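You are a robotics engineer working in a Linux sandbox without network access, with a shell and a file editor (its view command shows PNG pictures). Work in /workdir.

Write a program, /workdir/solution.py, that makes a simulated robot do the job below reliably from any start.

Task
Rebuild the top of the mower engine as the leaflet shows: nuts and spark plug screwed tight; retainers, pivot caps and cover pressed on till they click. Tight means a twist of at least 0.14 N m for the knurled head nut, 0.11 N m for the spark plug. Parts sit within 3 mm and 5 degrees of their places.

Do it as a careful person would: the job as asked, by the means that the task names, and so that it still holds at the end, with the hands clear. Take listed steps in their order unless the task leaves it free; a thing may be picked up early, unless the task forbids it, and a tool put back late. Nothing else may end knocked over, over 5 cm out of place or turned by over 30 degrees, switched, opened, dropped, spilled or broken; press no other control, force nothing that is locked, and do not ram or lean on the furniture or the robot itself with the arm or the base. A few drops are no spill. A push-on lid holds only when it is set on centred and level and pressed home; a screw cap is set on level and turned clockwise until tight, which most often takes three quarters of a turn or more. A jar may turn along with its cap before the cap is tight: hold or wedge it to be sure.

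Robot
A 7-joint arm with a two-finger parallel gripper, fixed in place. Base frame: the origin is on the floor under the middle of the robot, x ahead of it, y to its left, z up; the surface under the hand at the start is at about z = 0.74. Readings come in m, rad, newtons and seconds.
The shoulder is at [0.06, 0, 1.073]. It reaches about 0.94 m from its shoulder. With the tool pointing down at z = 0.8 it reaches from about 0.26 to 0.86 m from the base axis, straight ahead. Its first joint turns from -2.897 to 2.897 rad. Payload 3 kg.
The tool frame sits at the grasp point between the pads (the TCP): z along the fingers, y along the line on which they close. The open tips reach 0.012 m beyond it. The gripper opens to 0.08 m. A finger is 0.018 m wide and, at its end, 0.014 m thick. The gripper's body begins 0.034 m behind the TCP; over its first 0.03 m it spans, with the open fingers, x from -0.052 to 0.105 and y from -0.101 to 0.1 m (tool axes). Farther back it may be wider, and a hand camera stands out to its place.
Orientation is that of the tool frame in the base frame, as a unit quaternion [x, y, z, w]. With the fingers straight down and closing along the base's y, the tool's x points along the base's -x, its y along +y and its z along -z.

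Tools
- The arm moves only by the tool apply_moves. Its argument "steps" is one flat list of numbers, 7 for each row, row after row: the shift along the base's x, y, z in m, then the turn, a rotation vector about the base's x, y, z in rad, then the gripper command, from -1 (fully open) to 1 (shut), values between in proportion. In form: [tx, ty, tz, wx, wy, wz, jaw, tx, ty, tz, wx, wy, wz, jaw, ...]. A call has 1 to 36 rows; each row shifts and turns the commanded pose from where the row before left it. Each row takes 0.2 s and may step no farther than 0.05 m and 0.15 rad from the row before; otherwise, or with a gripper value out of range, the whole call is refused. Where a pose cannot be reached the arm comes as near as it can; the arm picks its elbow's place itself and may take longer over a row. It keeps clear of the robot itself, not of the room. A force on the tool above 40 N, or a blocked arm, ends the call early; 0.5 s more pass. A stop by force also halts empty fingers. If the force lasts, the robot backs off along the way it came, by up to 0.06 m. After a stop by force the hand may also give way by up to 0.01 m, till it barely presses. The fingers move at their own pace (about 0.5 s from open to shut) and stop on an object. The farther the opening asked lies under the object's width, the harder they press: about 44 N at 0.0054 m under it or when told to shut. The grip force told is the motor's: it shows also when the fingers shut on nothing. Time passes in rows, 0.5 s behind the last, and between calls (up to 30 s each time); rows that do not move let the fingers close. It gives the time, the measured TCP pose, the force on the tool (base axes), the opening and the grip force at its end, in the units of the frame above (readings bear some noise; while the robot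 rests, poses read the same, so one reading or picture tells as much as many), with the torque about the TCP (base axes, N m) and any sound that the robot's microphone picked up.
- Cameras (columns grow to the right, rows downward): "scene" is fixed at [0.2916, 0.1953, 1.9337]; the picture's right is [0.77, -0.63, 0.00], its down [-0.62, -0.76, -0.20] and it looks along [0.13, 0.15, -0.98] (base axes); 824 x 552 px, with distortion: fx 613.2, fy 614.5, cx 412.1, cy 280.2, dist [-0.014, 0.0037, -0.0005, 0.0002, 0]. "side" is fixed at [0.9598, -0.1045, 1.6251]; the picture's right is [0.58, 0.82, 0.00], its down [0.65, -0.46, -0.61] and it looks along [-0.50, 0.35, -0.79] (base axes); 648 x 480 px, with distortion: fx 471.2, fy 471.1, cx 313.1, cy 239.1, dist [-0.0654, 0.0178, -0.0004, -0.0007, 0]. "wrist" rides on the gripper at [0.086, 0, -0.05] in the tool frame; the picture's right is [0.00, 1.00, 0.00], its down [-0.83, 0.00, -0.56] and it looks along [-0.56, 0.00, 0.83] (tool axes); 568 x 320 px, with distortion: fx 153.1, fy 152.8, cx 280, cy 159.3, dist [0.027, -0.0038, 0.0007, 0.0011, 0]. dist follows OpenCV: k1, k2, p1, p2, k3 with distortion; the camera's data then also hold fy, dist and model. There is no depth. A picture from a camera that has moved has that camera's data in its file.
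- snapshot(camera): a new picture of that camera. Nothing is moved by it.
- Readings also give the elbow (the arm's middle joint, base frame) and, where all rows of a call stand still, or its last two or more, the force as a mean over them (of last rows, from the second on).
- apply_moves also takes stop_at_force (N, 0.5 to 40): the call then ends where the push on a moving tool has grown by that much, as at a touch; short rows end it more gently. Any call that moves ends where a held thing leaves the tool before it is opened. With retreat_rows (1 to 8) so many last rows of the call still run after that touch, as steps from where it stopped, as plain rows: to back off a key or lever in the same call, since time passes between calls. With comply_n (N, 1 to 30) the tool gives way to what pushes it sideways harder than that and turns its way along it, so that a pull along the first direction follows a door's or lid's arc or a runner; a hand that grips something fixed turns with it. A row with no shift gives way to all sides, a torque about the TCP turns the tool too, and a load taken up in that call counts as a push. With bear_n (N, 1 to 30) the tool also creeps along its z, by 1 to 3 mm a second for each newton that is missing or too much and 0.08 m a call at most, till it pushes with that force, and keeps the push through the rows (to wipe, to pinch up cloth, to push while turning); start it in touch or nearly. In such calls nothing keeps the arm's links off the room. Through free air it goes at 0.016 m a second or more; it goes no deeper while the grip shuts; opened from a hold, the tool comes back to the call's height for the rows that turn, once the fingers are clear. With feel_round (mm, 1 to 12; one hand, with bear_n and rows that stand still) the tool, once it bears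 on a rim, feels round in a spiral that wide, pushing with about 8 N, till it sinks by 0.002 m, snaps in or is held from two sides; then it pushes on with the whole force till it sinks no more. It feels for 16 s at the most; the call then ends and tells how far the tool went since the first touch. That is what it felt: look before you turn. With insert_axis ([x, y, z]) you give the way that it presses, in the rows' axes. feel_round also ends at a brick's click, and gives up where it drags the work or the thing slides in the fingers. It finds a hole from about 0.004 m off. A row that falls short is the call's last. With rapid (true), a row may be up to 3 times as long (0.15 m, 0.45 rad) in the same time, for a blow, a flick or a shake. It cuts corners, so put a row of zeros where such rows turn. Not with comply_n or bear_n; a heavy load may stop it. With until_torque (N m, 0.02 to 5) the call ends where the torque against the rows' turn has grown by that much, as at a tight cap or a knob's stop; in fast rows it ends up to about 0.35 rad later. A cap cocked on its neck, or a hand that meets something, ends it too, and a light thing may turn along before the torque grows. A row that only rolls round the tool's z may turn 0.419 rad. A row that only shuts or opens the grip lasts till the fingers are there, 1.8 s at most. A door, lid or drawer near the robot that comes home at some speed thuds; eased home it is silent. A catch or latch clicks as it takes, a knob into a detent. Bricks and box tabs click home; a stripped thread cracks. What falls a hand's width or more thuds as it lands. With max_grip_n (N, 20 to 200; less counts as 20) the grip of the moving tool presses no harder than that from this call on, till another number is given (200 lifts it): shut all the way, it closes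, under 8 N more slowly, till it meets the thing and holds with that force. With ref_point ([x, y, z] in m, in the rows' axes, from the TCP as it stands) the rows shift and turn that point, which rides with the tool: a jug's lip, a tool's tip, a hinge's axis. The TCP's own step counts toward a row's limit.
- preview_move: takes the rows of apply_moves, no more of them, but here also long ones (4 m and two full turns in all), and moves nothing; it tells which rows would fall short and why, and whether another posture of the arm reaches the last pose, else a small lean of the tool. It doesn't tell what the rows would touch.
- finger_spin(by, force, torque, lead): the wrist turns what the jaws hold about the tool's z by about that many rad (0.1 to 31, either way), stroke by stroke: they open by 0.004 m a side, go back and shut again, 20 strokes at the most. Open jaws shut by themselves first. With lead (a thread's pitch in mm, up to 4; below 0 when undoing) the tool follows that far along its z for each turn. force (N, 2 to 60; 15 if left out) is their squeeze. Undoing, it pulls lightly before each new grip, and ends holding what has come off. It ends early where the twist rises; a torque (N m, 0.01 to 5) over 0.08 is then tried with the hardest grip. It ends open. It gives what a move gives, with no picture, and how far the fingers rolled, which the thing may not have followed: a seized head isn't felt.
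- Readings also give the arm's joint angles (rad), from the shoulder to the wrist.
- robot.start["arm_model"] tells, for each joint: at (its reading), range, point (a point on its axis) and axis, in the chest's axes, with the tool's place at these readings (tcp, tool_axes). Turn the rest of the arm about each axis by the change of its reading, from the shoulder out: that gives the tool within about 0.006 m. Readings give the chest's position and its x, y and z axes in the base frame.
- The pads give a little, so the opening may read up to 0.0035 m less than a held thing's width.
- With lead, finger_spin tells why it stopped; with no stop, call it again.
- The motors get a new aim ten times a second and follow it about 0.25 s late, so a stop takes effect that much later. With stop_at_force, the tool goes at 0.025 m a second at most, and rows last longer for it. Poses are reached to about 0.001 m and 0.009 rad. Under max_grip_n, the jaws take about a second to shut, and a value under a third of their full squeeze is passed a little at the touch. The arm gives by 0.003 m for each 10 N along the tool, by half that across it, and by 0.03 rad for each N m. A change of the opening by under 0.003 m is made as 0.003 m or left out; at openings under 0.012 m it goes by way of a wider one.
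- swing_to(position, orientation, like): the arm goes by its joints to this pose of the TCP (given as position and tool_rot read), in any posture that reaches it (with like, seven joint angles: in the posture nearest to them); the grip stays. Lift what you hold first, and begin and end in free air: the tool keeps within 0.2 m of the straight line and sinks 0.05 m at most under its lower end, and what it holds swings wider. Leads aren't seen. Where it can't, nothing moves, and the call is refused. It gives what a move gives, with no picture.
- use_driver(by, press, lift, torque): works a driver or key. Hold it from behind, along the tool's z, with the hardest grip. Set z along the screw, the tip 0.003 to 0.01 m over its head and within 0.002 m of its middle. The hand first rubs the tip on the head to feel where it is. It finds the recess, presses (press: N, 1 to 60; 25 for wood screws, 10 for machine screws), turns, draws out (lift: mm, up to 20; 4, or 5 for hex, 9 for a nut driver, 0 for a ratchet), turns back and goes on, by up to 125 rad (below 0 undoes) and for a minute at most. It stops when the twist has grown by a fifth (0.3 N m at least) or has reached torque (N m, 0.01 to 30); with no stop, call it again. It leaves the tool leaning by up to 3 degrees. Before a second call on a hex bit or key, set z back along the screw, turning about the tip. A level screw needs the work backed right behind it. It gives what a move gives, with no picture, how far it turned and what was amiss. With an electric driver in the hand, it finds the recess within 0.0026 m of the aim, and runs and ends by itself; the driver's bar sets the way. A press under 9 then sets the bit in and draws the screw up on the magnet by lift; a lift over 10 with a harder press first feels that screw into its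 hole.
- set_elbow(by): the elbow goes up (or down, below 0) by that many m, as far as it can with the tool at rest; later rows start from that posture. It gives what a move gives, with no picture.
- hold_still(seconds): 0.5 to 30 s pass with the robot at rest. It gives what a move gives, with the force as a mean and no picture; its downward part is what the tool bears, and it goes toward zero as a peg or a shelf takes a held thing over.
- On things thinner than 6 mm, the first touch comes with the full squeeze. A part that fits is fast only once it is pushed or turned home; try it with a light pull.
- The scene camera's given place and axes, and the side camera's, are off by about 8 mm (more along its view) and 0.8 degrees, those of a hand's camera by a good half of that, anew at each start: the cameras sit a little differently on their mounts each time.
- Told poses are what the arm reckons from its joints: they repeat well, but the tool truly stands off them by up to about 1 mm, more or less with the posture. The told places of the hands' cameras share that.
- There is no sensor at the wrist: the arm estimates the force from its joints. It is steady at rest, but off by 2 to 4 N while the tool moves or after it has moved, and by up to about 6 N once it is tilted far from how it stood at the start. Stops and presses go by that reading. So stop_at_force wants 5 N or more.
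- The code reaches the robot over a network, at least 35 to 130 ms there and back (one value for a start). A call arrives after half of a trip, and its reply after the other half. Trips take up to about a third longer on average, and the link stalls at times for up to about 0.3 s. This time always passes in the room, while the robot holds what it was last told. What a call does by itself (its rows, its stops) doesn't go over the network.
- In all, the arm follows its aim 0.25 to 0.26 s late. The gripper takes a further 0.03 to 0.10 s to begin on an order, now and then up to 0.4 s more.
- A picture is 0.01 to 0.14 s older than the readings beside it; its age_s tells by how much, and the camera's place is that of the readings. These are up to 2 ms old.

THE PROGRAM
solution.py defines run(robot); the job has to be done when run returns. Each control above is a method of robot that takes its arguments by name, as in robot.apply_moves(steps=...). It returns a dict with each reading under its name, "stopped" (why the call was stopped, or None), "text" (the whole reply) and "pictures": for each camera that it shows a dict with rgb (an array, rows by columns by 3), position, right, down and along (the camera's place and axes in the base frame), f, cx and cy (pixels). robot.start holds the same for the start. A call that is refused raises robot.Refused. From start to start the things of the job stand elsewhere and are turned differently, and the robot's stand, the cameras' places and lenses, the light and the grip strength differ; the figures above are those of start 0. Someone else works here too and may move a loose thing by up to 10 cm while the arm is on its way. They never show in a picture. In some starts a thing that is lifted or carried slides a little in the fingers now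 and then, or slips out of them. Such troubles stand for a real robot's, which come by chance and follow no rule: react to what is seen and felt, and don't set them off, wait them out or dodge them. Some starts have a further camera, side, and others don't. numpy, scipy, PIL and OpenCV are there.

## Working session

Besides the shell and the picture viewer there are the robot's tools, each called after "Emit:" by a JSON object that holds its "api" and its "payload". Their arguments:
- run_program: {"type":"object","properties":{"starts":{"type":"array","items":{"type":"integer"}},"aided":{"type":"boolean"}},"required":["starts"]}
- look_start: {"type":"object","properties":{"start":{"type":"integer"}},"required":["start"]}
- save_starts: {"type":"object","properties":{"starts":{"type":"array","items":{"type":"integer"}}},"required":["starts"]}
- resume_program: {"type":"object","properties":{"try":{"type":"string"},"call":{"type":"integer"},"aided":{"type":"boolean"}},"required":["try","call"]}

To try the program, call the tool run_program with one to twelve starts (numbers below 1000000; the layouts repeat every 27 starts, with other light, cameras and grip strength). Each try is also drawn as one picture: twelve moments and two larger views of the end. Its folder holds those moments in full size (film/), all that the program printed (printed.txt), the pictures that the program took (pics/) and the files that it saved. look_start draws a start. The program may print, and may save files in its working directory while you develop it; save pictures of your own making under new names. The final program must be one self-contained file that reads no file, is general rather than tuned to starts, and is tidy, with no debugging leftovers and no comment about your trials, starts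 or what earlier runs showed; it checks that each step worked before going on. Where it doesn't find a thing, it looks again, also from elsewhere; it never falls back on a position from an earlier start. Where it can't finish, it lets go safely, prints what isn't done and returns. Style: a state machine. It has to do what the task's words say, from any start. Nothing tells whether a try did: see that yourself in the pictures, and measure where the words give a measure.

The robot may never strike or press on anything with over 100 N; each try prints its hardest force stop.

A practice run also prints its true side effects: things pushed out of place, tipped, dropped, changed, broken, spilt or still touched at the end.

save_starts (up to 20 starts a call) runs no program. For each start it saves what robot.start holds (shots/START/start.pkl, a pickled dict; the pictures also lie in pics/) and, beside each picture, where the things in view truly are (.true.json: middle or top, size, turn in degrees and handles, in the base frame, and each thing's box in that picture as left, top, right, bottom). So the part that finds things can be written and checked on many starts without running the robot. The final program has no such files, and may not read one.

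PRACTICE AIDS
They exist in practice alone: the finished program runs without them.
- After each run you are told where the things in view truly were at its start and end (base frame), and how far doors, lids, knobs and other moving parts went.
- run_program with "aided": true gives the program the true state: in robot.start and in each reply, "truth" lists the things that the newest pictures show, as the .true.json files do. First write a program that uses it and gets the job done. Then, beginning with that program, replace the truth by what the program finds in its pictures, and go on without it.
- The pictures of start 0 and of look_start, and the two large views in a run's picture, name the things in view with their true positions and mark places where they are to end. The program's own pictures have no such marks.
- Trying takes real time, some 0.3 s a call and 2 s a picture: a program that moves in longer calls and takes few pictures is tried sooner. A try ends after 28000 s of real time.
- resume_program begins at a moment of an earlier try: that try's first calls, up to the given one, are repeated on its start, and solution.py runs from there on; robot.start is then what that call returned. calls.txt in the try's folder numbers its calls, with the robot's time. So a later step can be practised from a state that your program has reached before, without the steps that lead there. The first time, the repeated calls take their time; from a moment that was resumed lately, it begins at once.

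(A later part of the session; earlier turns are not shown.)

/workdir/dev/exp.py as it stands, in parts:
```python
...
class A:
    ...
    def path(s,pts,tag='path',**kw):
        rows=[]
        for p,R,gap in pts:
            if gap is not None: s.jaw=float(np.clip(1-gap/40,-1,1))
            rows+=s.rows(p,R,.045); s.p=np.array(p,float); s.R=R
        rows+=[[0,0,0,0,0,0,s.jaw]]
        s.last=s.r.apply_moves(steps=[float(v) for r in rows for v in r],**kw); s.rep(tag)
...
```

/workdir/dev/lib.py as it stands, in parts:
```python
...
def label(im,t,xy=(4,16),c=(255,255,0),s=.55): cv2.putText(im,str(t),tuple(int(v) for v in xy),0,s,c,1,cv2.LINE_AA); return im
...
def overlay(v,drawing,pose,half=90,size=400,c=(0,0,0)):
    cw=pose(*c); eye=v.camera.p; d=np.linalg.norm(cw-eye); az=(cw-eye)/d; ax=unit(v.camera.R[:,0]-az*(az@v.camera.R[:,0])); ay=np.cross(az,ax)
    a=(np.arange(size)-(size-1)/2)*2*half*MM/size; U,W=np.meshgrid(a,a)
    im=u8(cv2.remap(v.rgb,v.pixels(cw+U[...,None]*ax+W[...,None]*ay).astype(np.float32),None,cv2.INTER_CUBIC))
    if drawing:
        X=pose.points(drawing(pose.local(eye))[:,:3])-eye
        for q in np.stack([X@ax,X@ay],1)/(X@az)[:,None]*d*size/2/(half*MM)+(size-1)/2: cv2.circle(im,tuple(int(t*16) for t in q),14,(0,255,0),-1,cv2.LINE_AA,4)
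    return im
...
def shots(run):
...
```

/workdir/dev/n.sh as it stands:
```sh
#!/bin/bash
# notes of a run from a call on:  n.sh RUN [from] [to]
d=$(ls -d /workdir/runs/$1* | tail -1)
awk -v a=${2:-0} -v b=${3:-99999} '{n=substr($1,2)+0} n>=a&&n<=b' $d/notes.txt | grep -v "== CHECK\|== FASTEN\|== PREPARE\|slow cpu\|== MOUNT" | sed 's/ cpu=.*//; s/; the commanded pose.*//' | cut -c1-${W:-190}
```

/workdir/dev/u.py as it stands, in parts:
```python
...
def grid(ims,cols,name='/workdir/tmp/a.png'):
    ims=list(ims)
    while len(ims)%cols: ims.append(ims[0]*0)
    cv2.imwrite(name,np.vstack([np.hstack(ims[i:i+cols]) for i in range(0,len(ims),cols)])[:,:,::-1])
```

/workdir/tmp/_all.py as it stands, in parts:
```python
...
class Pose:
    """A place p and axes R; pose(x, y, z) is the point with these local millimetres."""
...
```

```bash
cd /workdir && dev/n.sh 052_start18 930 1010 | cut -c1-170 | head -60; cat src/b_kin.py | sed -n 1,153p | grep -n "hand_balls" ; grep -n -A32 "^def hand_balls" src/*.py | cut -d- -f3- ; sed -n 1,116p src/a_base.py | grep -v '^$' | sed -n 14,110p
```

```text
[931 v38 t1473] !! {'stopped': 'stopped in row 3: the torque grew by the amount asked
[931 v38 t1473] stall 19 gone=29.3 gap=15.8 twist=-0.01
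[934 v39 t1476] inspect nut None 0 match=0.86 seen=1.00 at=(0.15,-0.29,0.00) turn=0.00 share=0.85
[934 v39 t1476] == FETCH nut
[938 v40 t1483] sight nut match=0.95 seen=1.00 share=0.94 moved=2.1
[944 v40 t1492] grip nut gap=16.1 force=36.4 miss=(0.11,-0.00,-0.40) cost=0.00
[945 v40 t1493] !! {'stopped': 'stopped in row 6: the held thing left the tool
[945 v40 t1493] TROUBLE the arm was stopped on its way 
[945 v40 t1493] == RECOVER nut
[947 v40 t1497] == FETCH nut
[951 v41 t1505] sight nut match=0.22 seen=1.00 share=0.06 moved=6.2
[955 v42 t1516] search nut moved=30.5
[957 v43 t1520] sight nut match=0.24 seen=1.00 share=0.84 moved=3.3
[961 v44 t1529] search nut moved=0.00
[963 v45 t1534] sight nut match=0.42 seen=1.00 share=0.80 moved=4.7
[967 v46 t1543] search nut moved=0.00
[969 v47 t1548] sight nut match=0.32 seen=1.00 share=0.78 moved=5.0
[973 v48 t1556] search nut moved=2.5
[975 v49 t1561] sight nut match=0.38 seen=1.00 share=0.80 moved=2.5
[979 v50 t1570] search nut moved=2.5
[979 v50 t1570] TROUBLE the nut keeps moving 
[979 v50 t1570] == RECOVER nut
[980 v50 t1573] == FETCH nut
[982 v51 t1578] sight nut match=0.49 seen=1.00 share=0.68 moved=10.7
[986 v52 t1586] sight nut match=0.38 seen=1.00 share=0.83 moved=7.5
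[990 v53 t1594] search nut moved=10.3
[992 v54 t1599] sight nut match=0.35 seen=1.00 share=0.78 moved=4.0
[996 v55 t1608] search nut moved=0.00
[998 v56 t1612] sight nut match=0.27 seen=1.00 share=0.76 moved=3.3
[1002 v57 t1621] search nut moved=0.00
[1004 v58 t1626] sight nut match=0.41 seen=1.00 share=0.70 moved=5.9
[1008 v59 t1635] search nut moved=0.00
[1008 v59 t1635] TROUBLE the nut keeps moving 
[1008 v59 t1635] == RECOVER nut
[1009 v59 t1638] == SURVEY nut
26:def hand_balls(gap, care):
src/b_kin.py:26:def hand_balls(gap, care):
    """The hand's balls at this opening, each swollen by the room that it wants around it."""
    finger = FINGER + [0, gap / 2, 0, 1.5]
    return np.vstack([finger, finger * [1, -1, 1, 1], HAND + [0, 0, 0, care]])


class Chain:
    """Forward and inverse kinematics from the robot's own description, for many poses at once."""

    JOINT_ROOM = np.array([0.1, 0.1, 0.1, 0.1, 0.1, 0.1, 0.2])
    MOST_EFFORT = 5000      # solutions that a search for one move may ask for

    def __init__(self, start):
        model = start["arm_model"]
        chest = Pose(start["chest position"], np.transpose(start["chest axes"]))
        self.at = np.array(model["at"])
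        self.low, self.high = np.transpose(model["range"])
        self.point = chest.points(np.array(model["point"]) / MM)
        self.axis = unit(np.array(model["axis"]) @ chest.R.T)
        self.tool = chest @ Pose(model["tcp"], Rotation.from_matrix(
            np.transpose(model["tool_axes"])).as_matrix())
        self.shoulder = self.point[1]
        self.effort = 0
        self.cross = np.array([np.cross(np.eye(3), a) for a in self.axis])

    def azimuth(self, p):
        return np.arctan2(p[..., 1] - self.shoulder[1], p[..., 0] - self.shoulder[0])

    def radius(self, p):
        return np.linalg.norm((p - self.shoulder)[..., :2], axis=-1)

    def forward(self, q):
        """Tool places, tool axes, joint points and joint axes for the postures q."""
from scipy.spatial.transform import Rotation
MM = 1e-3
DEG = np.pi / 180
UP = np.array([0.0, 0.0, 1.0])
class Trouble(Exception):
    """A step did not work; the state machine decides what comes next."""
# ------------------------------------------------------------------------------------------------
# Poses
# ------------------------------------------------------------------------------------------------
def turn(axis, angle):
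    return Rotation.from_rotvec(np.multiply(axis, angle)).as_matrix()
def rotvec(matrix):
    return Rotation.from_matrix(matrix).as_rotvec()
def wrap(angle, period=2 * np.pi):
    return (angle + period / 2) % period - period / 2
def unit(v):
    return np.asarray(v, float) / (np.linalg.norm(v, axis=-1, keepdims=True) + 1e-12)
def heading(angle):
    return np.array([np.cos(angle), np.sin(angle), 0.0])
def pointing(yaw, pitch=0.0):
    """Tool axes with the camera looking toward yaw and the fingers leant that way by pitch."""
    return turn(UP, yaw) @ turn([0, -1, 0], pitch) @ np.diag([-1.0, 1.0, -1.0])
def bearing(R):
    """The yaw toward which the camera of a tool with these axes looks."""
    return Pose(UP, R @ pointing(0).T).yaw
class Pose:
    """A place p and axes R; pose(x, y, z) is the point with these local millimetres."""
    def __init__(self, p, R=np.eye(3)):
        self.p, self.R = np.array(p, float), np.array(R, float)
    @staticmethod
    def flat(x, y, z, yaw=0.0):
        return Pose([x, y, z], turn(UP, yaw))
    @property
    def yaw(self):
        return np.arctan2(self.R[1, 0] - self.R[0, 1], self.R[0, 0] + self.R[1, 1])
    @property
    def tilt(self):
        return np.arccos(np.clip(self.R[2, 2], -1, 1))
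    def __call__(self, x=0.0, y=0.0, z=0.0):
        return self.p + self.R @ [x, y, z] * MM
    def __matmul__(self, other):
        return Pose(self.p + self.R @ other.p, self.R @ other.R)
    def inverse(self):
        return Pose(-self.R.T @ self.p, self.R.T)
    def points(self, local):
        return self.p + np.asarray(local) @ self.R.T * MM
    def local(self, points):
        return (np.asarray(points) - self.p) @ self.R / MM
    def shifted(self, shift):
        return Pose(self.p + shift, self.R)
    def raised(self, millimetres):
        return self.shifted(UP * millimetres * MM)
    def moved(self, x=0.0, y=0.0, z=0.0, yaw=0.0):
        return Pose(self(x, y, z), self.R @ turn(UP, yaw))
    def level(self):
        return Pose(self.p, turn(UP, self.yaw))
    def spun(self, angle, about=None):
        """Turned about the upright line through a point, or through its own place."""
        about = self.p if about is None else about
        return Pose(about + turn(UP, angle) @ (self.p - about), turn(UP, angle) @ self.R)
def apart(a, b):
    """Horizontal distance in millimetres."""
    return float(np.linalg.norm((np.asarray(a) - b)[:2])) / MM
```

```bash
cd /workdir && sed -n 1,26p src/b_kin.py && cat > tmp/v.py <<'E'
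import sys; sys.path.insert(0,'/workdir/dev')
from lib import *
V=shots('052_start18')
ims=[]
for k in (41,42,43,45,49,51,52,54):
    v=V[k]; t=[t for t in v.truth if 'nut' in t['name']]
    p=min(t,key=lambda t:np.linalg.norm(np.array(t['centre'])-v.hand.p))
    if k==43: print(p)
    ims.append(label(overlay(v,None,Pose(p['centre']),35,300),k))
grid(ims,4)
E
python tmp/v.py
```

```text
# ------------------------------------------------------------------------------------------------
# The arm's shape and its joints
# ------------------------------------------------------------------------------------------------

def lattice(xs, ys, zs, radius):
    return np.array([(x, y, z, radius) for x in xs for y in ys for z in zs], float)


# Balls (x, y, z, radius) in the tool frame. FINGER is the +y finger with the jaws shut.
FINGER = np.vstack([lattice((-9, 0, 9), (0, 7, 14), (12,), 0)]
                   + [lattice((-4.5, 4.5), (4.5, thick - 4.5), (z,), 4.6) for z, thick in
                      ((7, 14), (1, 14.5), (-5, 16), (-12, 19), (-19, 22), (-26, 25), (-32, 27))])
HAND = np.vstack([lattice(np.linspace(-22, 22, 5), np.linspace(-100, 100, 21), (-35,), 1),
                  lattice((-14, 14), np.linspace(-88, 88, 9), (-52, -76), 16),
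                  lattice((0,), np.linspace(-70, 70, 7), (-98,), 33),
                  lattice((-42,), (-12, 0, 12), (-50, -65, -80), 12),
                  lattice((-52,), (-22, 0, 22), (-40,), 0),
                  lattice((93,), (0,), (-61,), 24), lattice((45, 70), (-8, 8), (-72, -95), 20),
                  lattice((0,), (0,), (-140, -175, -210, -245), 49)])
# Balls along the forearm (toward the wrist, along the wrist's hinge, radius) from the wrist.
FOREARM = np.array([(-384, 0, 62), (-340, 0, 60), (-300, 0, 58), (-260, 0, 58), (-220, 8, 56),
                    (-185, 35, 46), (-150, 68, 38), (-115, 82, 38), (-80, 86, 40), (-45, 84, 46),
                    (0, 74, 56), (0, 35, 52), (0, -5, 54)], float)


def hand_balls(gap, care):
{'name': 'knurled head nut', 'centre': [0.619, -0.493, 0.749], 'size': [0.02, 0.02, 0.018], 'yaw': -113.0, 'tilt': 93, 'foot_top_z': [0.735, 0.762]}
```

View /workdir/tmp/a.png

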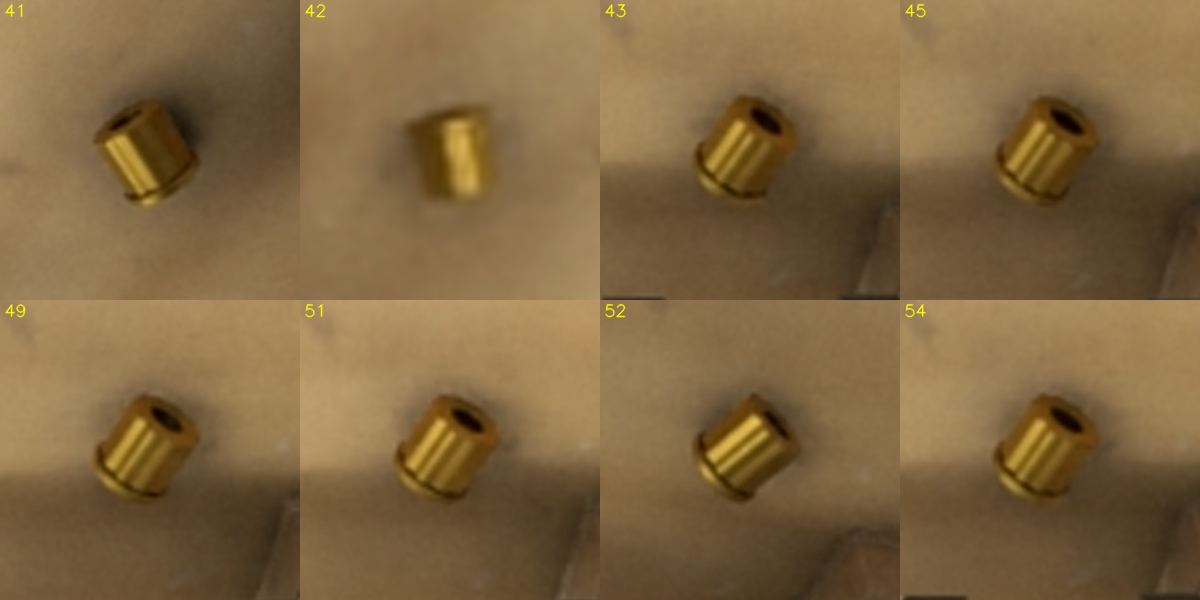

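```bash
cd /workdir && cat src/ik_gasket.py; ls notes* NOTES* dev 2>/dev/null
```

```text
# ------------------------------------------------------------------------------------------------
# Taking the gasket. It is wider than the jaws and lies on two rails, so it is tipped up with one
# finger, its far edge caught behind the far rail, until it can be pinched by its faces.
# ------------------------------------------------------------------------------------------------

SCOOP = 52 * DEG        # how steeply the fingers point down when they scoop
SLANTS = np.array([0, 15]) * DEG
CLEAR = -34.5           # the shift on its stand at which the gasket can be tipped up
RAIL_GAP = 56.0         # of the fingers when they come at a rail, one of them pushing the gasket


def scooping(stand, lean, slant, gap=80.0):
    """The tool that has the gasket's near edge on its lower pad when the gasket leans this much.

    slant swings the wrist toward the robot.
    """
    R = (stand.R @ turn([np.sin(lean), 0, np.cos(lean)], slant) @ turn([0, 1, 0], SCOOP - 90 * DEG)
         @ pointing(90 * DEG))
    edge = stand(30 - 119 * np.cos(lean), 10 - 8 * np.sign(slant), 119 * np.sin(lean) - 8.3)
    pad = [9 * np.sign(slant), -np.sign(R[2, 1]) * gap / 2, 0]
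    return Pose(edge - R @ pad * MM, R)


def scoop_path(stand, slant):
    """The way of the open hand down beside the gasket, under its edge and up."""
    path = [scooping(stand, lean * DEG, slant) for lean in (6.7, *range(8, 54, 2))]
    beside = path[0].shifted(stand.R @ [-22, 0, 1.6] * MM)
    return [beside.raised(45), beside] + path


def scooped(slant):
    """The gasket as it comes to lie in the hand."""
    leaning = at(30, 0, -8.3, turn([0, 1, 0], SCOOP)) @ at(-59, 0, 0.75)
    return Thing(GASKET, scooping(at(), SCOOP, slant, 0).inverse() @ leaning)


def slide_path(way, hold):
    """The way of the hand down before the stand, onto a rail's end and on with the stand."""
    before = way[0].moved(y=-28) @ hold
    return [before.raised(50), before] + [pose @ hold for pose in way]


class Scooper(Bench):
    def __init__(self, robot):
        super().__init__(robot)
        self.slants = SLANTS    # those from which the gasket can be mounted
        self.scenes = [self.arm.overview()]     # pictures of the room's camera
        self.stand_moves = []   # (way, hold) for each time that the stand has been slid

    def start_of(self, path, gap, planner=None):
        """The Spot from which the hand can run along a path at the gasket's stand, or None."""
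        planner = planner or self.planner
        but = self.all_of(GASKET) + self.all_of(STAND)
        return planner.first(path[:1], gap, suits=lambda pose, joints: joints[3] > 0.85 and planner.passes(
            pose, joints, path[1:], gap, but) is not None)

    def plan_scoop(self, stand):
        """(way, hold, slant): how to slide the stand, if at all, so that the scoop can be made."""
        planner = Planner(self.chain, self.level, self.fixed)
        solids = solids_of(thing for thing in self.fixed if thing is not stand)
        for slant in self.slants:
            if self.start_of(scoop_path(stand.pose, slant), 80, planner):
                return [], None, slant
        for slant, angle, pull, aside in itertools.product(self.slants, range(0, 100, 20), (50, 90), (0, 30, -30)):
            there = stand.pose.moved(aside, -pull)
            way = [stand.pose] + [there.spun(a * DEG, there(0, 10)) for a in range(0, angle + 1, 10)]
            rim = np.array([pose.points(slab(-60, 60, -40, 91, -10, 0, 10)) for pose in way[1:]])
            if room(solids, rim, np.zeros(1)).min() < 8 or not self.start_of(scoop_path(way[-1], slant), 80, planner):
                continue
            for x, pitch in itertools.product((-35, 35), (0, 12)):
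                hold = at(x, -38, -11.3, pointing(90 * DEG, pitch * DEG)) @ at(z=-12)
                if self.start_of(slide_path(way, hold), RAIL_GAP, planner):
                    return way, hold, slant
        raise Trouble("the gasket cannot be scooped up")

    def scoop_room(self, stand, way, hold, slant):
        """(centres, radii) of balls that cover what the hand, the arm and the gasket will sweep."""
        sweeps = self.sweep(scoop_path((way or [stand.pose])[-1], slant), 80)
        if way:
            rim = lattice(np.linspace(-55, 55, 5), np.linspace(-45, 85, 6), (-8,), 12)
            sweeps += [(np.array([pose.points(rim[:, :3]) for pose in way]), rim[:, 3]),
                       *self.sweep(slide_path(way, hold), RAIL_GAP)]
        return sweeps

    def slide_stand(self, way, hold):
        """Takes the stand by the near end of a rail and slides it over the table."""
        arm, (stand,) = self.arm, self.all_of(STAND)
        path = slide_path(way, hold)
        spot = self.start_of(path, RAIL_GAP)
        if spot is None:
            raise Trouble("there is no room to slide the gasket's stand")
        self.travel(spot, RAIL_GAP)
        arm.settle(path[1].raised(16))
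        if arm.touch(path[1], 8, 5) or arm.touch(way[0].moved(y=2) @ hold, 10):
            raise Trouble("the fingers met something on their way to the gasket's stand")
        arm.glide(path[2])
        arm.grip(arm.SHUT)
        note("rail", gap=arm.gap)
        if not 6 < arm.gap < 13:
            raise Trouble("the fingers did not close on the stand's rail")
        if not arm.follow(path[3:], 8):
            raise Trouble("the gasket's stand met something")
        stand.pose = way[-1]
        arm.grip(24)
        arm.glide(way[-1].moved(y=-5) @ hold, way[-1].moved(y=-5, z=50) @ hold, step=15)

    def return_stand(self):
        while self.stand_moves:
            way, hold = self.stand_moves.pop()
            self.slide_stand(way[::-1], at(y=10) @ hold)

    def measure_gasket(self, gasket, stand):
        """Looks how the gasket lies on its stand, and where that stands."""
        azimuth = self.chain.azimuth(stand.pose.p)
        view = self.view_from(
            [Pose(stand.pose(-15, 10, 85), pointing(stand.pose.yaw + 90 * DEG))]
            + [Pose(stand.pose(-15, 10, 95) - back * MM * heading(azimuth), pointing(azimuth)) for back in (0, 30, 60)])
        if view is None:
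            raise Trouble("the gasket is out of reach")
        if stand.pose is gasket.pose:
            seen = self.sight(gasket)
            if not seen:
                self.search(gasket)
            stand.pose = gasket.pose
            return seen
        for thing, freedom in ((gasket, FREE), (stand, FLAT)):
            level = Pose.flat(*thing.pose.p[:2], stand.pose.p[2], thing.pose.yaw)
            poses = [level.moved(x, y, 0, yaw * DEG) for x in np.arange(-21, 22, 1.5)
                     for y in np.arange(-12, 13, 2) for yaw in range(-9, 10, 3)]
            rows = thing.kind.drawing(thing.pose.local(view.camera.p))
            found = fit([view], thing.kind.drawing, poses[np.argmax(contrast(view, poses, rows, thing.kind.colour))], freedom)
            note("measure", thing.kind.name, match=found.match, seen=found.seen, at=thing.pose.local(found.pose.p), turn=rotvec(thing.pose.R.T @ found.pose.R) / DEG)
            if found.match > 0.5:
                thing.pose = found.pose
            elif thing is gasket:
                self.search(gasket)
                return False
            view = view.without(gasket.solids)
            view.paint(view.open, gasket.pose.points(ring(0, 0, 0, 31.5)), 1.0)
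        return True

    def shift_gasket(self, gasket, stand):
        """Works the gasket along its stand till its far edge is just clear of the far rail."""
        for _ in range(8):
            if self.measure_gasket(gasket, stand):
                left = np.array([CLEAR, 0, 0]) - stand.pose.local(gasket.pose.p) * [1, 1, 0]
                note("offset", left=left, yaw=wrap(gasket.pose.yaw - stand.pose.yaw) / DEG)
                if abs(left[0]) < 3.5 and abs(left[1]) < 7:
                    return
                if left[0] < 3.5 or not self.push_gasket(gasket, stand, left):
                    self.drag_gasket(gasket, stand, left)
        raise Trouble("the gasket does not slide on its stand")

    def drag_gasket(self, gasket, stand, left):
        """Strokes the gasket with the finger tips; it follows them part of the way."""
        arm, stroke = self.arm, stand.pose.R @ (1.2 * left * min(1, 42 / np.linalg.norm(left))) * MM
        for yaw in (90, 60, 120, 30, 150, 0, 180):
            end = Pose(stand.pose(-30, 10, 12), pointing(stand.pose.yaw + yaw * DEG))
            start = end.shifted(-stroke)
            spot = self.start_of([start.raised(30), start, end], arm.SHUT)
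            if spot:
                break
        else:
            raise Trouble("the gasket is out of reach")
        self.travel(spot, arm.SHUT)
        arm.settle(start.raised(9))
        if not arm.touch(start.raised(-4), 5):
            raise Trouble("the fingers did not find the gasket")
        note("gasket touch", above=self.above(end))
        arm.follow([arm.aim.raised(-0.8), end.raised(self.above(end) - 0.8)], 3)
        gasket.pose = gasket.pose.shifted(0.7 * stroke)
        arm.glide(arm.aim.raised(15))

    def push_gasket(self, gasket, stand, left):
        """Pushes the gasket back by its near edge with the side of a finger, if that can be reached."""
        arm = self.arm
        end = Pose(stand.pose(CLEAR - 60 - 14.5, 10 - left[1], -2), pointing(stand.pose.yaw + 90 * DEG))
        start = end.shifted(stand.pose.R @ [-left[0] - 8, 0, 0] * MM)
        spot = self.start_of([start.raised(40), start, end], arm.SHUT)
        if spot is None:
            return False
        self.travel(spot, arm.SHUT)
        arm.settle(start.raised(8))
        if arm.touch(start, 6):
            end = end.raised(self.above(end) + 0.5)
        arm.glide(end, step=4)
        gasket.pose = gasket.pose.shifted(stand.pose.R @ [left[0], 0, 0] * MM)
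        arm.glide(arm.aim.shifted(stand.pose.R @ [-5, 0, 0] * MM), start.raised(40))
        return True

    def take_gasket(self, gasket):
        arm, (stand,) = self.arm, self.all_of(STAND)
        self.shift_gasket(gasket, stand)
        middle = stand.pose.moved(0, stand.pose.local(gasket.pose.p)[1])
        for slant in self.slants:
            path = scoop_path(middle, slant)
            spot = self.start_of(path, 80)
            if spot:
                break
        else:
            raise Trouble("there is no room to scoop the gasket up")
        self.travel(spot, 80)
        arm.settle(path[1], 10)
        if arm.touch(path[2], 7) or not arm.send([(pose, 80.0) for pose in path[3:] + path[-1:]]):
            raise Trouble("the finger did not get under the gasket")
        view = arm.look()
        found = max((fit([view], gasket_drawing, middle @ at(x, 0, -8.3, turn([0, 1, 0], lean * DEG)) @ at(-60, 0, 1.5),
                         FREE, (5, 4, 3, 2, 1.5, 1.5)) for x, lean in ((30, 53), (33, 52), (36, 51), (39, 49), (42, 48), (46, 47))),
                    key=lambda found: found.match)
        seen = arm.pose.inverse() @ found.pose
        note("leaning", slant=slant / DEG, match=found.match, seen=found.seen, edge=seen(-60, 10) / MM, turn=rotvec(middle.R.T @ found.pose.R) / DEG, foot=middle.local(found.pose(60, 10)))
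        if found.match < 0.5:
            arm.send([(pose, 80.0) for pose in path[:0:-1]])
            raise Trouble("the gasket did not tip up")
        inward = unit(seen.R[:, 0] * [1, 0, 1])
        deeper = np.clip(seen(-60, 10) @ inward + 1 * MM, 0, 14 * MM) * inward
        arm.send([(scooping(middle, SCOOP, slant, gap) @ Pose(deeper), gap) for gap in range(72, 0, -8)])
        arm.grip(arm.SHUT)
        note("pinch", gap=arm.gap)
        if arm.gap < 0.15:
            raise Trouble("the fingers did not close on the gasket")
        straighten = turn(np.cross(seen.R[:, 2], [0, np.sign(seen.R[1, 2]), 0]), 1)
        pose = Pose(seen(-60, 10) * [1, 0, 1] - deeper, straighten @ seen.R).moved(60, -10, 0.75)
        note("held", tcp=pose.local(np.zeros(3)))
        self.loose.remove(gasket)
        self.hold(GASKET, Grasp(pose.inverse(), pose.inverse(), 1.5, 10), pose)
        arm.glide(arm.aim.raised(40), step=10)
        self.scenes = [*self.scenes, arm.overview()]

    def measure_held_gasket(self):
        """The hand's camera sees the held gasket edge on, so the room's camera measures it."""
        view, hand = self.arm.overview(), self.arm.pose
        aimed = max((aim_at_deck(scene, self.deck) for scene in self.scenes), key=lambda found: found.match)
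        view.mount, pose = aimed.mount, hand @ self.load.pose
        poses = [pose.moved(x, y).spun(angle * DEG, hand.p) for x in np.arange(-4.5, 10, 1.5)
                 for y in np.arange(-4.5, 5, 1.5) for angle in range(-12, 13)]
        rows = gasket_drawing(pose.local(view.camera.p))
        found = fit([view], gasket_drawing, poses[np.argmax(contrast(view, poses, rows, GASKET.colour))],
                    (0.003, 0.003, 0.0003, 0, 0, 0.03), (2, 1.5, 1.5))
        note("held gasket", aimed=aimed.match, match=found.match, at=pose.local(found.pose.p), turn=wrap(found.pose.yaw - pose.yaw) / DEG, steep=unit(view.camera.p - pose.p)[2])
        if aimed.match > 0.65 and found.match > 0.65 and unit(view.camera.p - pose.p)[2] > 0.45:
            self.load.pose = hand.inverse() @ found.pose



dev:
__pycache__
base0.py
build.py
calall.py
det.py
devkit.py
ed.py
exp.py
fit.py
hard.py
lib.py
n.sh
plan1.py
plan2.py
rec.py
shape.py
show.py
stats.py
t.sh
t1.py
tr.sh
trailer.py
u.py
v1.py
v2.py
```

```bash
cd /workdir && for d in $(ls runs | head -40); do echo "== $d: $(head -c 500 runs/$d/printed.txt | tr '\n' '|' | cut -c1-330)"; done; ls runs/010*; cat dev/exp.py | head -40
```

```text
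== 002_start1: 
== 004_start3: 
== 005_start10: ['Refused', '__class__', '__delattr__', '__dict__', '__dir__', '__doc__', '__eq__', '__firstlineno__', '__format__', '__ge__', '__getattr__', '__getattribute__', '__getstate__', '__gt__', '__hash__', '__init__', '__init_subclass__', '__le__', '__lt__', '__module__', '__ne__', '__new__', '__reduce__', '__reduce_ex__', '__repr__',
== 006_start3: move [0.3003, 0.45, 1.1196] [ 0.3  0.  -0.4] [ 1. -2.  0.] None [1.0, 1.2, 0.6] 0.08 2.0 [1.026, -0.147, 0.052, 2.11, 0.007, 1.176, 0.375]|move [0.3005, 0.45, 1.1199] [ 0.5  0.  -0.1] [ 3. -3. -2.] None [1.1, 1.0, 0.8] 0.08 2.7 [1.026, -0.147, 0.052, 2.11, 0.007, 1.175, 0.377]|move [0.3004, 0.45, 1.1199] [ 0.4  0.  -0.1] [ 3. -3
== 007_start3: move [0.3007, 0.4492, 1.1198] [ 0.7 -0.8 -0.2] [ 1. -2.  0.] None [0.7, 1.2, 0.5] 0.08 2.0 [1.025, -0.148, 0.051, 2.112, 0.007, 1.176, 0.374]|move [0.4607, 0.4598, 1.0298] [ 0.7 -0.2 -0.2] [2. 1. 1.] None [-0.6, 1.4, 0.3] 0.08 3.7 [0.887, 0.222, -0.035, 1.888, 0.01, 1.031, 0.047]|
== 008_start3: 1 move [0.3486, 0.6637, 0.9554] [0.8 0.5 0.4] [-4  1  1] F [-0.6, 1.4, -0.8] T [-0.11, 0.02, 0.02] gap 0.055 0.0 t 4.4  {"joints allow a turn about the tool's z of": [3.665, -2.618]}|      joints allow a turn about the tool's z of: [3.665, -2.618]|2 move [0.3484, 0.6638, 0.7854] [0.6 0.6 0.4] [-4  1 -2] F [0.3, 1.4, 0.5] T [-0.0
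== 009_start3: 1 move [0.3178, 0.6223, 0.9549] [ 0.8 -1.  -0.1] [-3  3  1] F [-0.6, 1.2, -0.5] T [-0.09, 0.0, 0.04] gap 0.0 24.7 t 4.4  |2 - [0.3176, 0.6228, 0.7735] [ 0.6 -0.5  0.5] [-3  3 -2] F [1.1, 1.3, 0.3] T [0.01, 0.14, 0.01] gap 0.0 24.6 t 6.1  |3 probe 0 0 [0.318, 0.6229, 0.7675] [ 1.  -0.4 10.5] [-3  3 -2] F [0.4, 0.9, 1.1] T [0.01, 
== 010_start3: 1 move [0.2878, 0.658, 0.9717] [-0.3 -0.1 -1.1] [-4  5 -5] F [1.7, 0.7, -0.2] T [-0.14, 0.31, -0.14] gap 0.08 0.0 t 2.6  |2 move [0.2896, 0.6562, 0.8024] [-0.1 -0.7 -0.4] [-1  2 -6] F [0.1, 0.1, 1.0] T [0.0, 0.15, 0.09] gap 0.08 0.0 t 4.1  |4 move [0.2897, 0.6566, 0.7821] [-0.  -0.3  0.3] [-1  2 -6] F [1.4, 1.6, 0.6] T [-0.23, 0
== 011_start3: 1 move [0.2866, 0.6595, 0.9747] [ 0.8 -0.4 -0.2] [0 0 0] F [1.9, 0.5, 0.2] T [-0.11, 0.32, -0.13] gap 0.08 0.0 t 2.6  |2 move [0.2869, 0.6585, 0.7946] [-0.5 -0.2 -0.3] [ 0 -2  1] F [0.2, 0.8, 0.1] T [-0.14, 0.12, 0.06] gap 0.08 0.0 t 4.3  |3 move [0.2875, 0.6584, 0.7841] [ 0.1 -0.3  9.2] [2 1 0] F [1.6, 0.8, 1.5] T [-0.17, 0.24,
== 012_start3: 1 move [0.331, 0.6249, 0.9401] [-0.  -0.2  0.1] [ 3  4 -2] F [0.6, 0.9, -0.9] T [-0.05, 0.2, -0.07] gap 0.0 24.7 t 2.7  |2 move [0.3314, 0.6255, 0.7741] [0.4 0.4 0.1] [ 3  4 -3] F [-1.0, 1.1, -0.1] T [-0.04, -0.04, 0.04] gap 0.0 24.6 t 4.3  |3 move [0.3317, 0.6251, 0.7675] [ 0.7 -0.   7.5] [ 3  4 -3] F [0.3, 0.9, 1.6] T [-0.14, 
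== 013_start3: 1 move [0.3364, 0.6221, 0.94] [0.6 0.6 0. ] [0 4 1] F [0.7, 0.9, 0.2] T [-0.06, 0.2, -0.12] gap 0.0 24.7 t 2.6  |2 move [0.3356, 0.622, 0.7743] [-0.2  0.5  0.3] [0 4 1] F [-0.5, 0.3, 0.9] T [0.07, 0.02, 0.05] gap 0.0 24.6 t 4.1  |3 move [0.3359, 0.6217, 0.7675] [0.1 0.2 7.5] [-2  4 -2] F [0.1, 0.7, 1.4] T [-0.07, 0.02, 0.1] gap 
== 014_start3: 2 path [0.2907, 0.6548, 0.8422] [-0.6 -0.9 -1. ] [-2  2 -4] F [1.5, 0.7, -0.6] T [-0.14, 0.23, -0.06] gap 0.007 0.4 t 27.0  |3 grip [0.2907, 0.6549, 0.842] [-0.6 -0.8 -1.2] [-2  5 -3] F [1.6, 0.7, -0.3] T [-0.11, 0.26, -0.07] gap 0.0006 43.1 t 27.8  |5 move [0.2908, 0.6549, 0.8831] [-0.5 -0.8 -0.1] [-2  5 -3] F [1.7, 0.3, -1.1] 
== 015_start3: 1 move [0.4105, 0.5015, 0.9506] [-0.2 -0.2  0.1] [ 1 -3 -2] F [1.9, 0.7, -1.5] T [-0.1, 0.04, -0.03] gap 0.0008 42.9 t 39.4  |2 move [0.4108, 0.5013, 0.9202] [ 0.1 -0.4 -0.3] [ 1 -3 -2] F [1.7, 0.2, 0.5] T [-0.05, 0.11, 0.12] gap 0.0008 43.5 t 43.2  |5 grip [0.4108, 0.5014, 0.9203] [ 0.1 -0.3 -0.2] [ 1 -3 -2] F [1.8, 0.2, 0.7] T
== 016_start3: 1 move [0.4565, 0.4571, 1.0505] [ 0.3 -0.6  0.8] [-1 -4  0] F [1.5, 1.0, -6.7] T [-0.05, 0.23, -0.04] gap 0.0598 42.9 t 66.8  |2 move [0.4567, 0.4574, 1.0511] [ 0.5 -0.3  1.4] [-3  1  0] F [0.0, 1.9, -6.7] T [-0.22, 0.11, 0.08] gap 0.0598 43.1 t 70.8  |[0.911, 0.19, -0.058, 1.874, 0.01, 1.079, -3.081]|3 move [0.4565, 0.4573, 0.9
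== 017_start3: 1 move [0.3932, 0.4603, 1.0161] [ 1.3 -0.7  0.9] [-1  4 -5] F [1.3, 1.1, -0.3] T [-0.04, 0.25, 0.04] gap 0.016 42.5 t 98.6  |2 move [0.3936, 0.4604, 0.9675] [ 1.7 -0.6  0.8] [-1  2 -5] F [0.5, 2.1, 0.5] T [-0.17, 0.24, 0.03] gap 0.016 43.3 t 100.3  |4 move [0.3932, 0.4603, 0.9614] [ 1.3 -0.7  8.7] [-1  2 -5] F [0.7, 2.0, 0.7] T 
== 018_start3: [0.852, 0.199, 0.098, 2.124, -0.038, 0.817, 1.066] [-174.72670085    0.45258072  179.86445199]|1 finger_spin [0.3926, 0.461, 0.9574] [-0.2  0.  -0.5] [  -2   -3 -714] F [-0.7, 0.7, -0.7] T [-0.1, 0.21, 0.01] gap 0.0462 0.1 t 230.6  {'fingers rolled': 16.406, 'strokes': 6}|      fingers rolled: 16.406 | strokes: 6|time: 230.6|pos
== 019_start3: 1 finger_spin [0.3922, 0.4605, 0.9581] [-0.4 -0.5  0.8] [ -22   25 2340] F [-0.2, 2.0, 0.8] T [-0.22, 0.29, -0.06] gap 0.0462 0.1 t 282.9 the force on the tool passed its limit at 40 N (the readings {'stops so far': '1, the hardest at 40 N', 'fingers rolled': 5.934, 'strokes': 3}|      stops so far: 1, the hardest at 40 N | stop
== 020_start3: 0 6 0.08 0.0168  | 1 1 0.04 0.0168  | 2 7 0.01 0.0168  | 3 3 0.02 0.0168  | 4 4 0.02 0.0168  | 5 6 -0.02 0.0168  | 6 6 -0.01 0.0168  | 7 4 -0.17 0.0168  | 8 8 0.04 0.0168  | 9 10 -0.05 0.0168  | 10 7 0.01 0.017  | 11 5 0.01 0.0168  | 12 6 0.03 0.0168  | 13 1 0.08 0.0168  | 14 1 0.03 0.0166  | 15 5 0.13 0.0166  | 16 3 0.01 0.0164
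== 021_start3: 1 grip [0.3917, 0.4607, 0.9581] [0. 0. 0.] [-2  0 -8] F [0.4, 1.0, 0.9] T [0.01, 0.07, 0.06] gap 0.0276 0.1 t 338.7  |2 move [0.3915, 0.4609, 1.0286] [-0.2  0.2  0.5] [ 0  0 -8] F [-0.2, 0.6, 0.3] T [0.04, 0.03, 0.05] gap 0.0276 0.1 t 339.8  |3 move [0.5144, 0.2225, 1.0195] [ 0.4 -0.5 -0.5] [5 4 3] F [-0.5, 2.1, 1.2] T [-0.22, 0
== 022_start3: 1 grip [0.5067, 0.4434, 0.9593] [ 0.  -0.1 -0.1] [-3  0  2] F [-0.1, 1.3, -0.3] T [-0.14, -0.12, -0.05] gap 0.0258 0.1 t 477.9  |2 move [0.5062, 0.4422, 1.0278] [-0.5 -1.3 -1.6] [ -6   8 -17] F [1.2, 1.3, -0.2] T [0.0, 0.11, -0.05] gap 0.0258 0.1 t 479.0  |3 move [0.5529, 0.2098, 1.0201] [-0.1 -0.2  0.1] [-2 -1  3] F [0.3, 2.3, 
== 023_start3: 1 move [0.4494, 0.2056, 1.0391] [-0.6  0.6 -0.9] [ 4 -2  4] F [0.3, 1.1, 1.2] T [0.01, 0.19, -0.09] gap 0.0302 0.0 t 582.4  |2 move [0.4499, 0.2059, 0.9396] [-0.1  0.9 -0.4] [-3  3 -3] F [0.9, 1.3, 1.1] T [-0.08, 0.18, 0.0] gap 0.0302 0.1 t 585.6  |[1.108, -0.127, -0.632, 2.571, -0.122, 0.679, 1.173]|3 move [0.4497, 0.2061, 0.79
== 024_start3: 1 move [0.4212, 0.422, 0.9844] [0.6 0.  0.4] [-2  0 -2] F [-0.8, 0.1, 1.4] T [-0.09, 0.18, 0.11] gap 0.021 42.9 t 613.5  |3 move [0.4206, 0.4226, 0.9705] [0.  0.6 6.5] [0 0 0] F [-0.5, -0.5, 3.0] T [-0.02, 0.18, 0.31] gap 0.021 42.8 t 616.0 stopped in row 9: F changed by as much as was asked; aim now lies on the row's line, as f
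== 025_start3: 1 move [0.3742, 0.4054, 1.0849] [-0.3 -0.2  0.2] [0 0 0] F [-0.3, 0.6, -0.1] T [-0.06, 0.06, 0.13] gap 0.034 0.1 t 624.0  |2 swing_to [0.4262, 0.4269, 1.0652] [ 51.7  21.3 -19.5] [-1253  -146  2328] F [-0.1, 0.9, 1.5] T [-0.11, 0.27, -0.09] gap 0.034 0.0 t 630.0  |[1.002, 0.047, -0.143, 2.026, 0.01, 1.065, -2.117]|3 move [0.4256
== 026_start3: 1 grip [0.4251, 0.4269, 0.9619] [-0.1  0.   0. ] [  0   0 -18] F [-0.2, 0.6, 2.1] T [-0.08, 0.08, 0.05] gap 0.0304 0.0 t 702.4  |2 move [0.4253, 0.4261, 1.0417] [ 0.1 -0.8 -0.2] [  0   0 -18] F [-0.2, 1.8, 1.0] T [-0.19, 0.13, -0.09] gap 0.0304 0.1 t 703.5  |3 swing_to [0.4603, 0.4611, 1.0101] [ 35.1  34.2 -31.8] [  -5    4 1006
== 027_start3: 1 move [0.4594, 0.4614, 1.0603] [ 0.2 -0.4  0.3] [-3  1  0] F [0.3, 1.3, -1.0] T [-0.18, 0.06, -0.04] gap 0.036 0.1 t 719.6  |2 move [0.5991, 0.1016, 1.0601] [-0.9 -1.4  0.1] [-2  2 -2] F [-0.7, 1.9, 0.7] T [-0.06, 0.17, -0.04] gap 0.036 0.1 t 722.2  |3 move [0.5991, 0.1024, 0.7931] [-0.9 -0.6  0.1] [-2  2 -2] F [0.8, 1.6, 0.8] 
== 028_start3: 1 move [0.4381, 0.462, 1.08] [-0.6  0.1  0. ] [0 0 0] F [1.0, 1.7, 1.6] T [-0.23, 0.13, 0.08] gap 0.0252 0.1 t 758.6  |2 grip [0.4381, 0.462, 1.0799] [-0.6  0.1 -0.1] [0 0 0] F [1.2, 1.6, 1.5] T [-0.23, 0.15, 0.09] gap 0.032 0.1 t 759.4  |3 swing_to [0.7555, 0.4416, 0.976] [ 316.8  -20.3 -104. ] [ 159 -325  914] F [0.3, -0.2, 2.
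== 029_start3: 1 swing_to [0.5307, 0.2491, 1.0603] [  0.8   0.1 -19.3] [-151  328 -831] F [-0.7, 1.1, 0.7] T [0.0, 0.02, -0.03] gap 0.0322 0.1 t 782.4  |[ True] [ 0.49 -0.03 -0.    2.14 -0.    1.04  0.49] [0.429, -0.031, 0.058, 2.136, -0.002, 1.04, 0.489]|2 move [0.5307, 0.2492, 1.0602] [0.  0.1 0.2] [0 0 0] F [-0.7, 1.1, 0.6] T [-0.01, 0.02, 
== 030_start3: 1 move [0.4588, 0.439, 1.0592] [-0.1  0.1 -0. ] [0 0 0] F [-0.2, 0.5, 1.2] T [0.0, 0.08, 0.0] gap 0.0304 0.1 t 817.9  |2 swing_to [0.6774, 0.3154, 0.9996] [ 218.6 -123.6  -59.6] [  -2    5 -787] F [0.0, 1.8, 0.7] T [-0.15, 0.06, -0.07] gap 0.0304 0.1 t 819.4  |[ True] [ 0.47  0.51 -0.    1.54  0.    1.1   1.28] [0.476, 0.51, -0.
== 031_start3: 1 move [0.4991, 0.4767, 1.0644] [ 0.3 -0.  -0.1] [-3  3  4] F [0.0, 1.5, 1.9] T [-0.05, 0.05, -0.04] gap 0.0048 43.1 t 847.1  |2 move [0.499, 0.4767, 1.0514] [ 0.2 -0.  -0.1] [-1  3  4] F [0.5, 0.9, 2.8] T [0.03, 0.23, 0.05] gap 0.0048 43.1 t 848.8  |4 move [0.4985, 0.4767, 1.0099] [-0.3 -0.  -0.6] [-3  3  4] F [-0.2, 1.4, 1.4] 
== 032_start3: 1 swing_to [0.3704, 0.6201, 1.0596] [-128.3  143.3   -0.7] [   8    1 2385] F [0.3, 1.6, 1.2] T [-0.12, 0.08, -0.17] gap 0.0298 0.1 t 858.1  |[ True] [ 1.11  0.47 -0.    1.45  0.    1.23 -0.48] [1.059, 0.468, 0.059, 1.447, -0.026, 1.227, -0.471]|2 move [0.3696, 0.6401, 0.9503] [-0.4  0.1  0.3] [0 0 0] F [0.5, 0.8, 1.6] T [0.05, 
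== 033_start3: 1 move [0.4796, 0.458, 1.0677] [ 0.   0.  -0.1] [1 3 3] F [-0.2, 2.6, 1.3] T [-0.28, 0.03, -0.08] gap 0.0302 0.1 t 886.7  |2 swing_to [0.5891, 0.1473, 1.0605] [ 109.5 -310.7   -7.3] [  -1    3 -510] F [0.8, 2.0, 0.7] T [-0.09, 0.0, 0.12] gap 0.0302 0.1 t 888.5  |[ True] [ 0.27  0.02 -0.    2.08 -0.    1.05  0.01] [0.475, 0.017, 
== 034_start3: 1 move [0.468, 0.4696, 1.0432] [-0.2  0.4 -0.3] [-1  2 -2] F [1.3, 1.7, 1.4] T [-0.19, 0.24, 0.01] gap 0.0668 42.5 t 938.5  |50 50.0 [0.4, 1.0, 0.7] None|40 40.0 [-0.5, 1.6, 1.2] None|30 30.2 [-0.4, 1.1, 0.0] None|20 19.8 [0.1, 2.0, -0.1] None|12 12.1 [0.0, 1.2, 0.7] None|9 10.5 [1.1, 1.7, 2.3] None|7 10.4 [-0.8, 0.0, 8.0] None|
== 035_start3: 1 move [0.4679, 0.4696, 1.0432] [-0.3  0.4 -0.3] [-1  2 -2] F [1.1, 1.6, 1.4] T [-0.18, 0.23, 0.01] gap 0.0668 43.1 t 938.5  |2 move [0.4683, 0.4692, 0.9984] [ 0.1  0.  -0.1] [-1  2 -2] F [0.3, 0.8, 0.6] T [-0.24, 0.11, 0.02] gap 0.0668 43.1 t 940.3  |3 raw [0.4683, 0.4686, 0.9851] [  0.1  -0.6 -13.4] [  6   0 -10] F [-0.5, 0.9,
== 036_start3: 1 grip [0.4792, 0.4573, 1.0467] [0. 0. 0.] [0 0 0] F [0.0, 1.6, 1.3] T [-0.15, 0.06, -0.11] gap 0.0 33.2 t 922.4  |2 move [0.4801, 0.4583, 1.0035] [0.4 0.6 0. ] [-4  0  8] F [-0.1, 0.9, 1.3] T [-0.02, 0.09, 0.05] gap 0.0 33.4 t 923.5  |3 move [0.4801, 0.4582, 1.0036] [0.4 0.5 0.1] [ 3  3 -1] F [-0.1, 1.0, 1.1] T [-0.01, 0.11, 0.
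== 037_start27: 0 [0.488 0.411 0.896] -45.8|[0.4873 0.414  0.9003] -45.25 0.72 [  3.8  -2.9  -0.1 -13.3  -4.9  -8.4]|
== 037_start28: 0 [0.539 0.199 0.901] -90.0|[0.5373 0.2004 0.8993] -90.09 0.91 [-0.7 -3.7  3.4 -6.4  7.3 -1.6]|
== 037_start29: 0 [ 0.682 -0.005  0.901] -90.4|[ 0.6837 -0.0016  0.8941] -90.11 0.62 [ 1.6 -0.4  3.4  3.3  3.6 -2.5]|
== 038_start31: 0 [0.376 0.381 0.901] -45.5|[0.379  0.3793 0.9009] -44.95 0.88 [ 0.4  0.8  1.   1.4 -6.5 -4. ]|
== 038_start32: 0 [ 0.687 -0.098  0.898] -89.7|[ 0.6867 -0.0999  0.8993] -89.94 0.89 [-1.2  1.6 -3.9  3.7  4.2  2.9]|
calls.txt
film
film.png
log.pkl
pics
printed.txt
solution.py
import sys; sys.path.insert(0,'/workdir/dev')
import numpy as np, pickle, time, os
from scipy.spatial.transform import Rotation as Rot
D=np.radians
def tool(yaw,pitch=0.):
    return (Rot.from_euler('z',yaw)*Rot.from_euler('y',-pitch)*Rot.from_quat([0,1,0,0]))
def at(pose,x,y,z):
    c,s=np.cos(pose[3]),np.sin(pose[3]); return np.array([pose[0]+(c*x-s*y)/1000,pose[1]+(s*x+c*y)/1000,pose[2]+z/1000])
ENG=np.array([.4492,.4506,.8997,D(-44.8)]); HEAD=np.array([.1774,.5332,.774,D(110.4)]); GAS=np.array([.317,.6233,.755,D(-37.6)]); COV=np.array([.07646,.6501,.74,D(-38.39)])
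TOP=ENG+[0,0,.0355,0]
class A:
    def __init__(s,robot,jaw=None):
        s.r=robot; s.last=robot.start; s.log=[]; s.n=0
        s.jaw=(1-s.last['finger_gap']/.04 if s.last['grip_force']<3 else 1) if jaw is None else jaw
        s.jaw=float(np.clip(s.jaw,-1,1))
        s.sync()
    def sync(s): s.p=np.array(s.last['position']); s.R=Rot.from_quat(s.last['tool_rot'])
    def rep(s,tag,full=False):
        L=s.last; s.n+=1
        e=np.array(L['position'])-s.p; er=(Rot.from_quat(L['tool_rot'])*s.R.inv()).as_rotvec()
        print(s.n,tag,L['position'],np.round(e*1000,1),np.round(er*1000).astype(int),'F',L['ft_force'],'T',L['wrist_torque'],'gap',L['finger_gap'],L['grip_force'],'t',L['time'],(L['stopped'] or '').replace('the force on the tool','F').replace('the commanded pose','aim')[:110],{k:v for k,v in L.items() if not k.startswith('stopped') and k not in ('stopped','text','time','position','tool_rot','ft_force','wrist_torque','finger_gap','grip_force','joint angles','elbow','chest position','chest axes','truth','pictures','mean force','stops so far',"joints allow a turn about the tool's z of")} or '')
        extra=[l for l in L['text'].split('\n') if not l.startswith('stopped in row') and l.split(':')[0] not in ('time','position','tool_rot','ft_force','wrist_torque','finger_gap','grip_force','joint angles','elbow','chest position','chest axes','mean force','stops so far',"joints allow a turn about the tool's z of")]
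        if extra and (full or len(extra)>0): print('     ',' | '.join(extra)[:600])
    def rows(s,p,R,step,turn=.14):
        d=np.array(p)-s.p; w=(R*s.R.inv()).as_rotvec()
        n=int(max(1,np.ceil(np.linalg.norm(d)/step),np.ceil(np.linalg.norm(w)/turn)))
        return [list(np.r_[d/n,w/n,s.jaw])]*n
    def move(s,p,R=None,still=1,step=.045,tag='move',**kw):
        R=s.R if R is None else R
        rows=s.rows(p,R,step)+[[0,0,0,0,0,0,s.jaw]]*still
        for i in range(0,len(rows),36):
            s.last=s.r.apply_moves(steps=[float(v) for r in rows[i:i+36] for v in r],**kw)
            if s.last['stopped']: break
        s.p=np.array(p,float); s.R=R; s.rep(tag)
        if np.linalg.norm(np.array(s.last['position'])-s.p)>.005 or s.last['stopped']: s.p=np.array(s.last['position'])
    def rel(s,x=0,y=0,z=0,**kw): s.move(s.p+np.array([x,y,z])/1000,**kw)
    def grip(s,gap=None,n=1,**kw):
        s.jaw=1. if gap is None else 1-gap/40
        s.last=s.r.apply_moves(steps=[0,0,0,0,0,0,float(s.jaw)]*n,**kw); s.rep('grip')
    def call(s,name,**kw):head: cannot open 'runs/002_start1/printed.txt' for reading: No such file or directory
head: cannot open 'runs/004_start3/printed.txt' for reading: No such file or directory
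```

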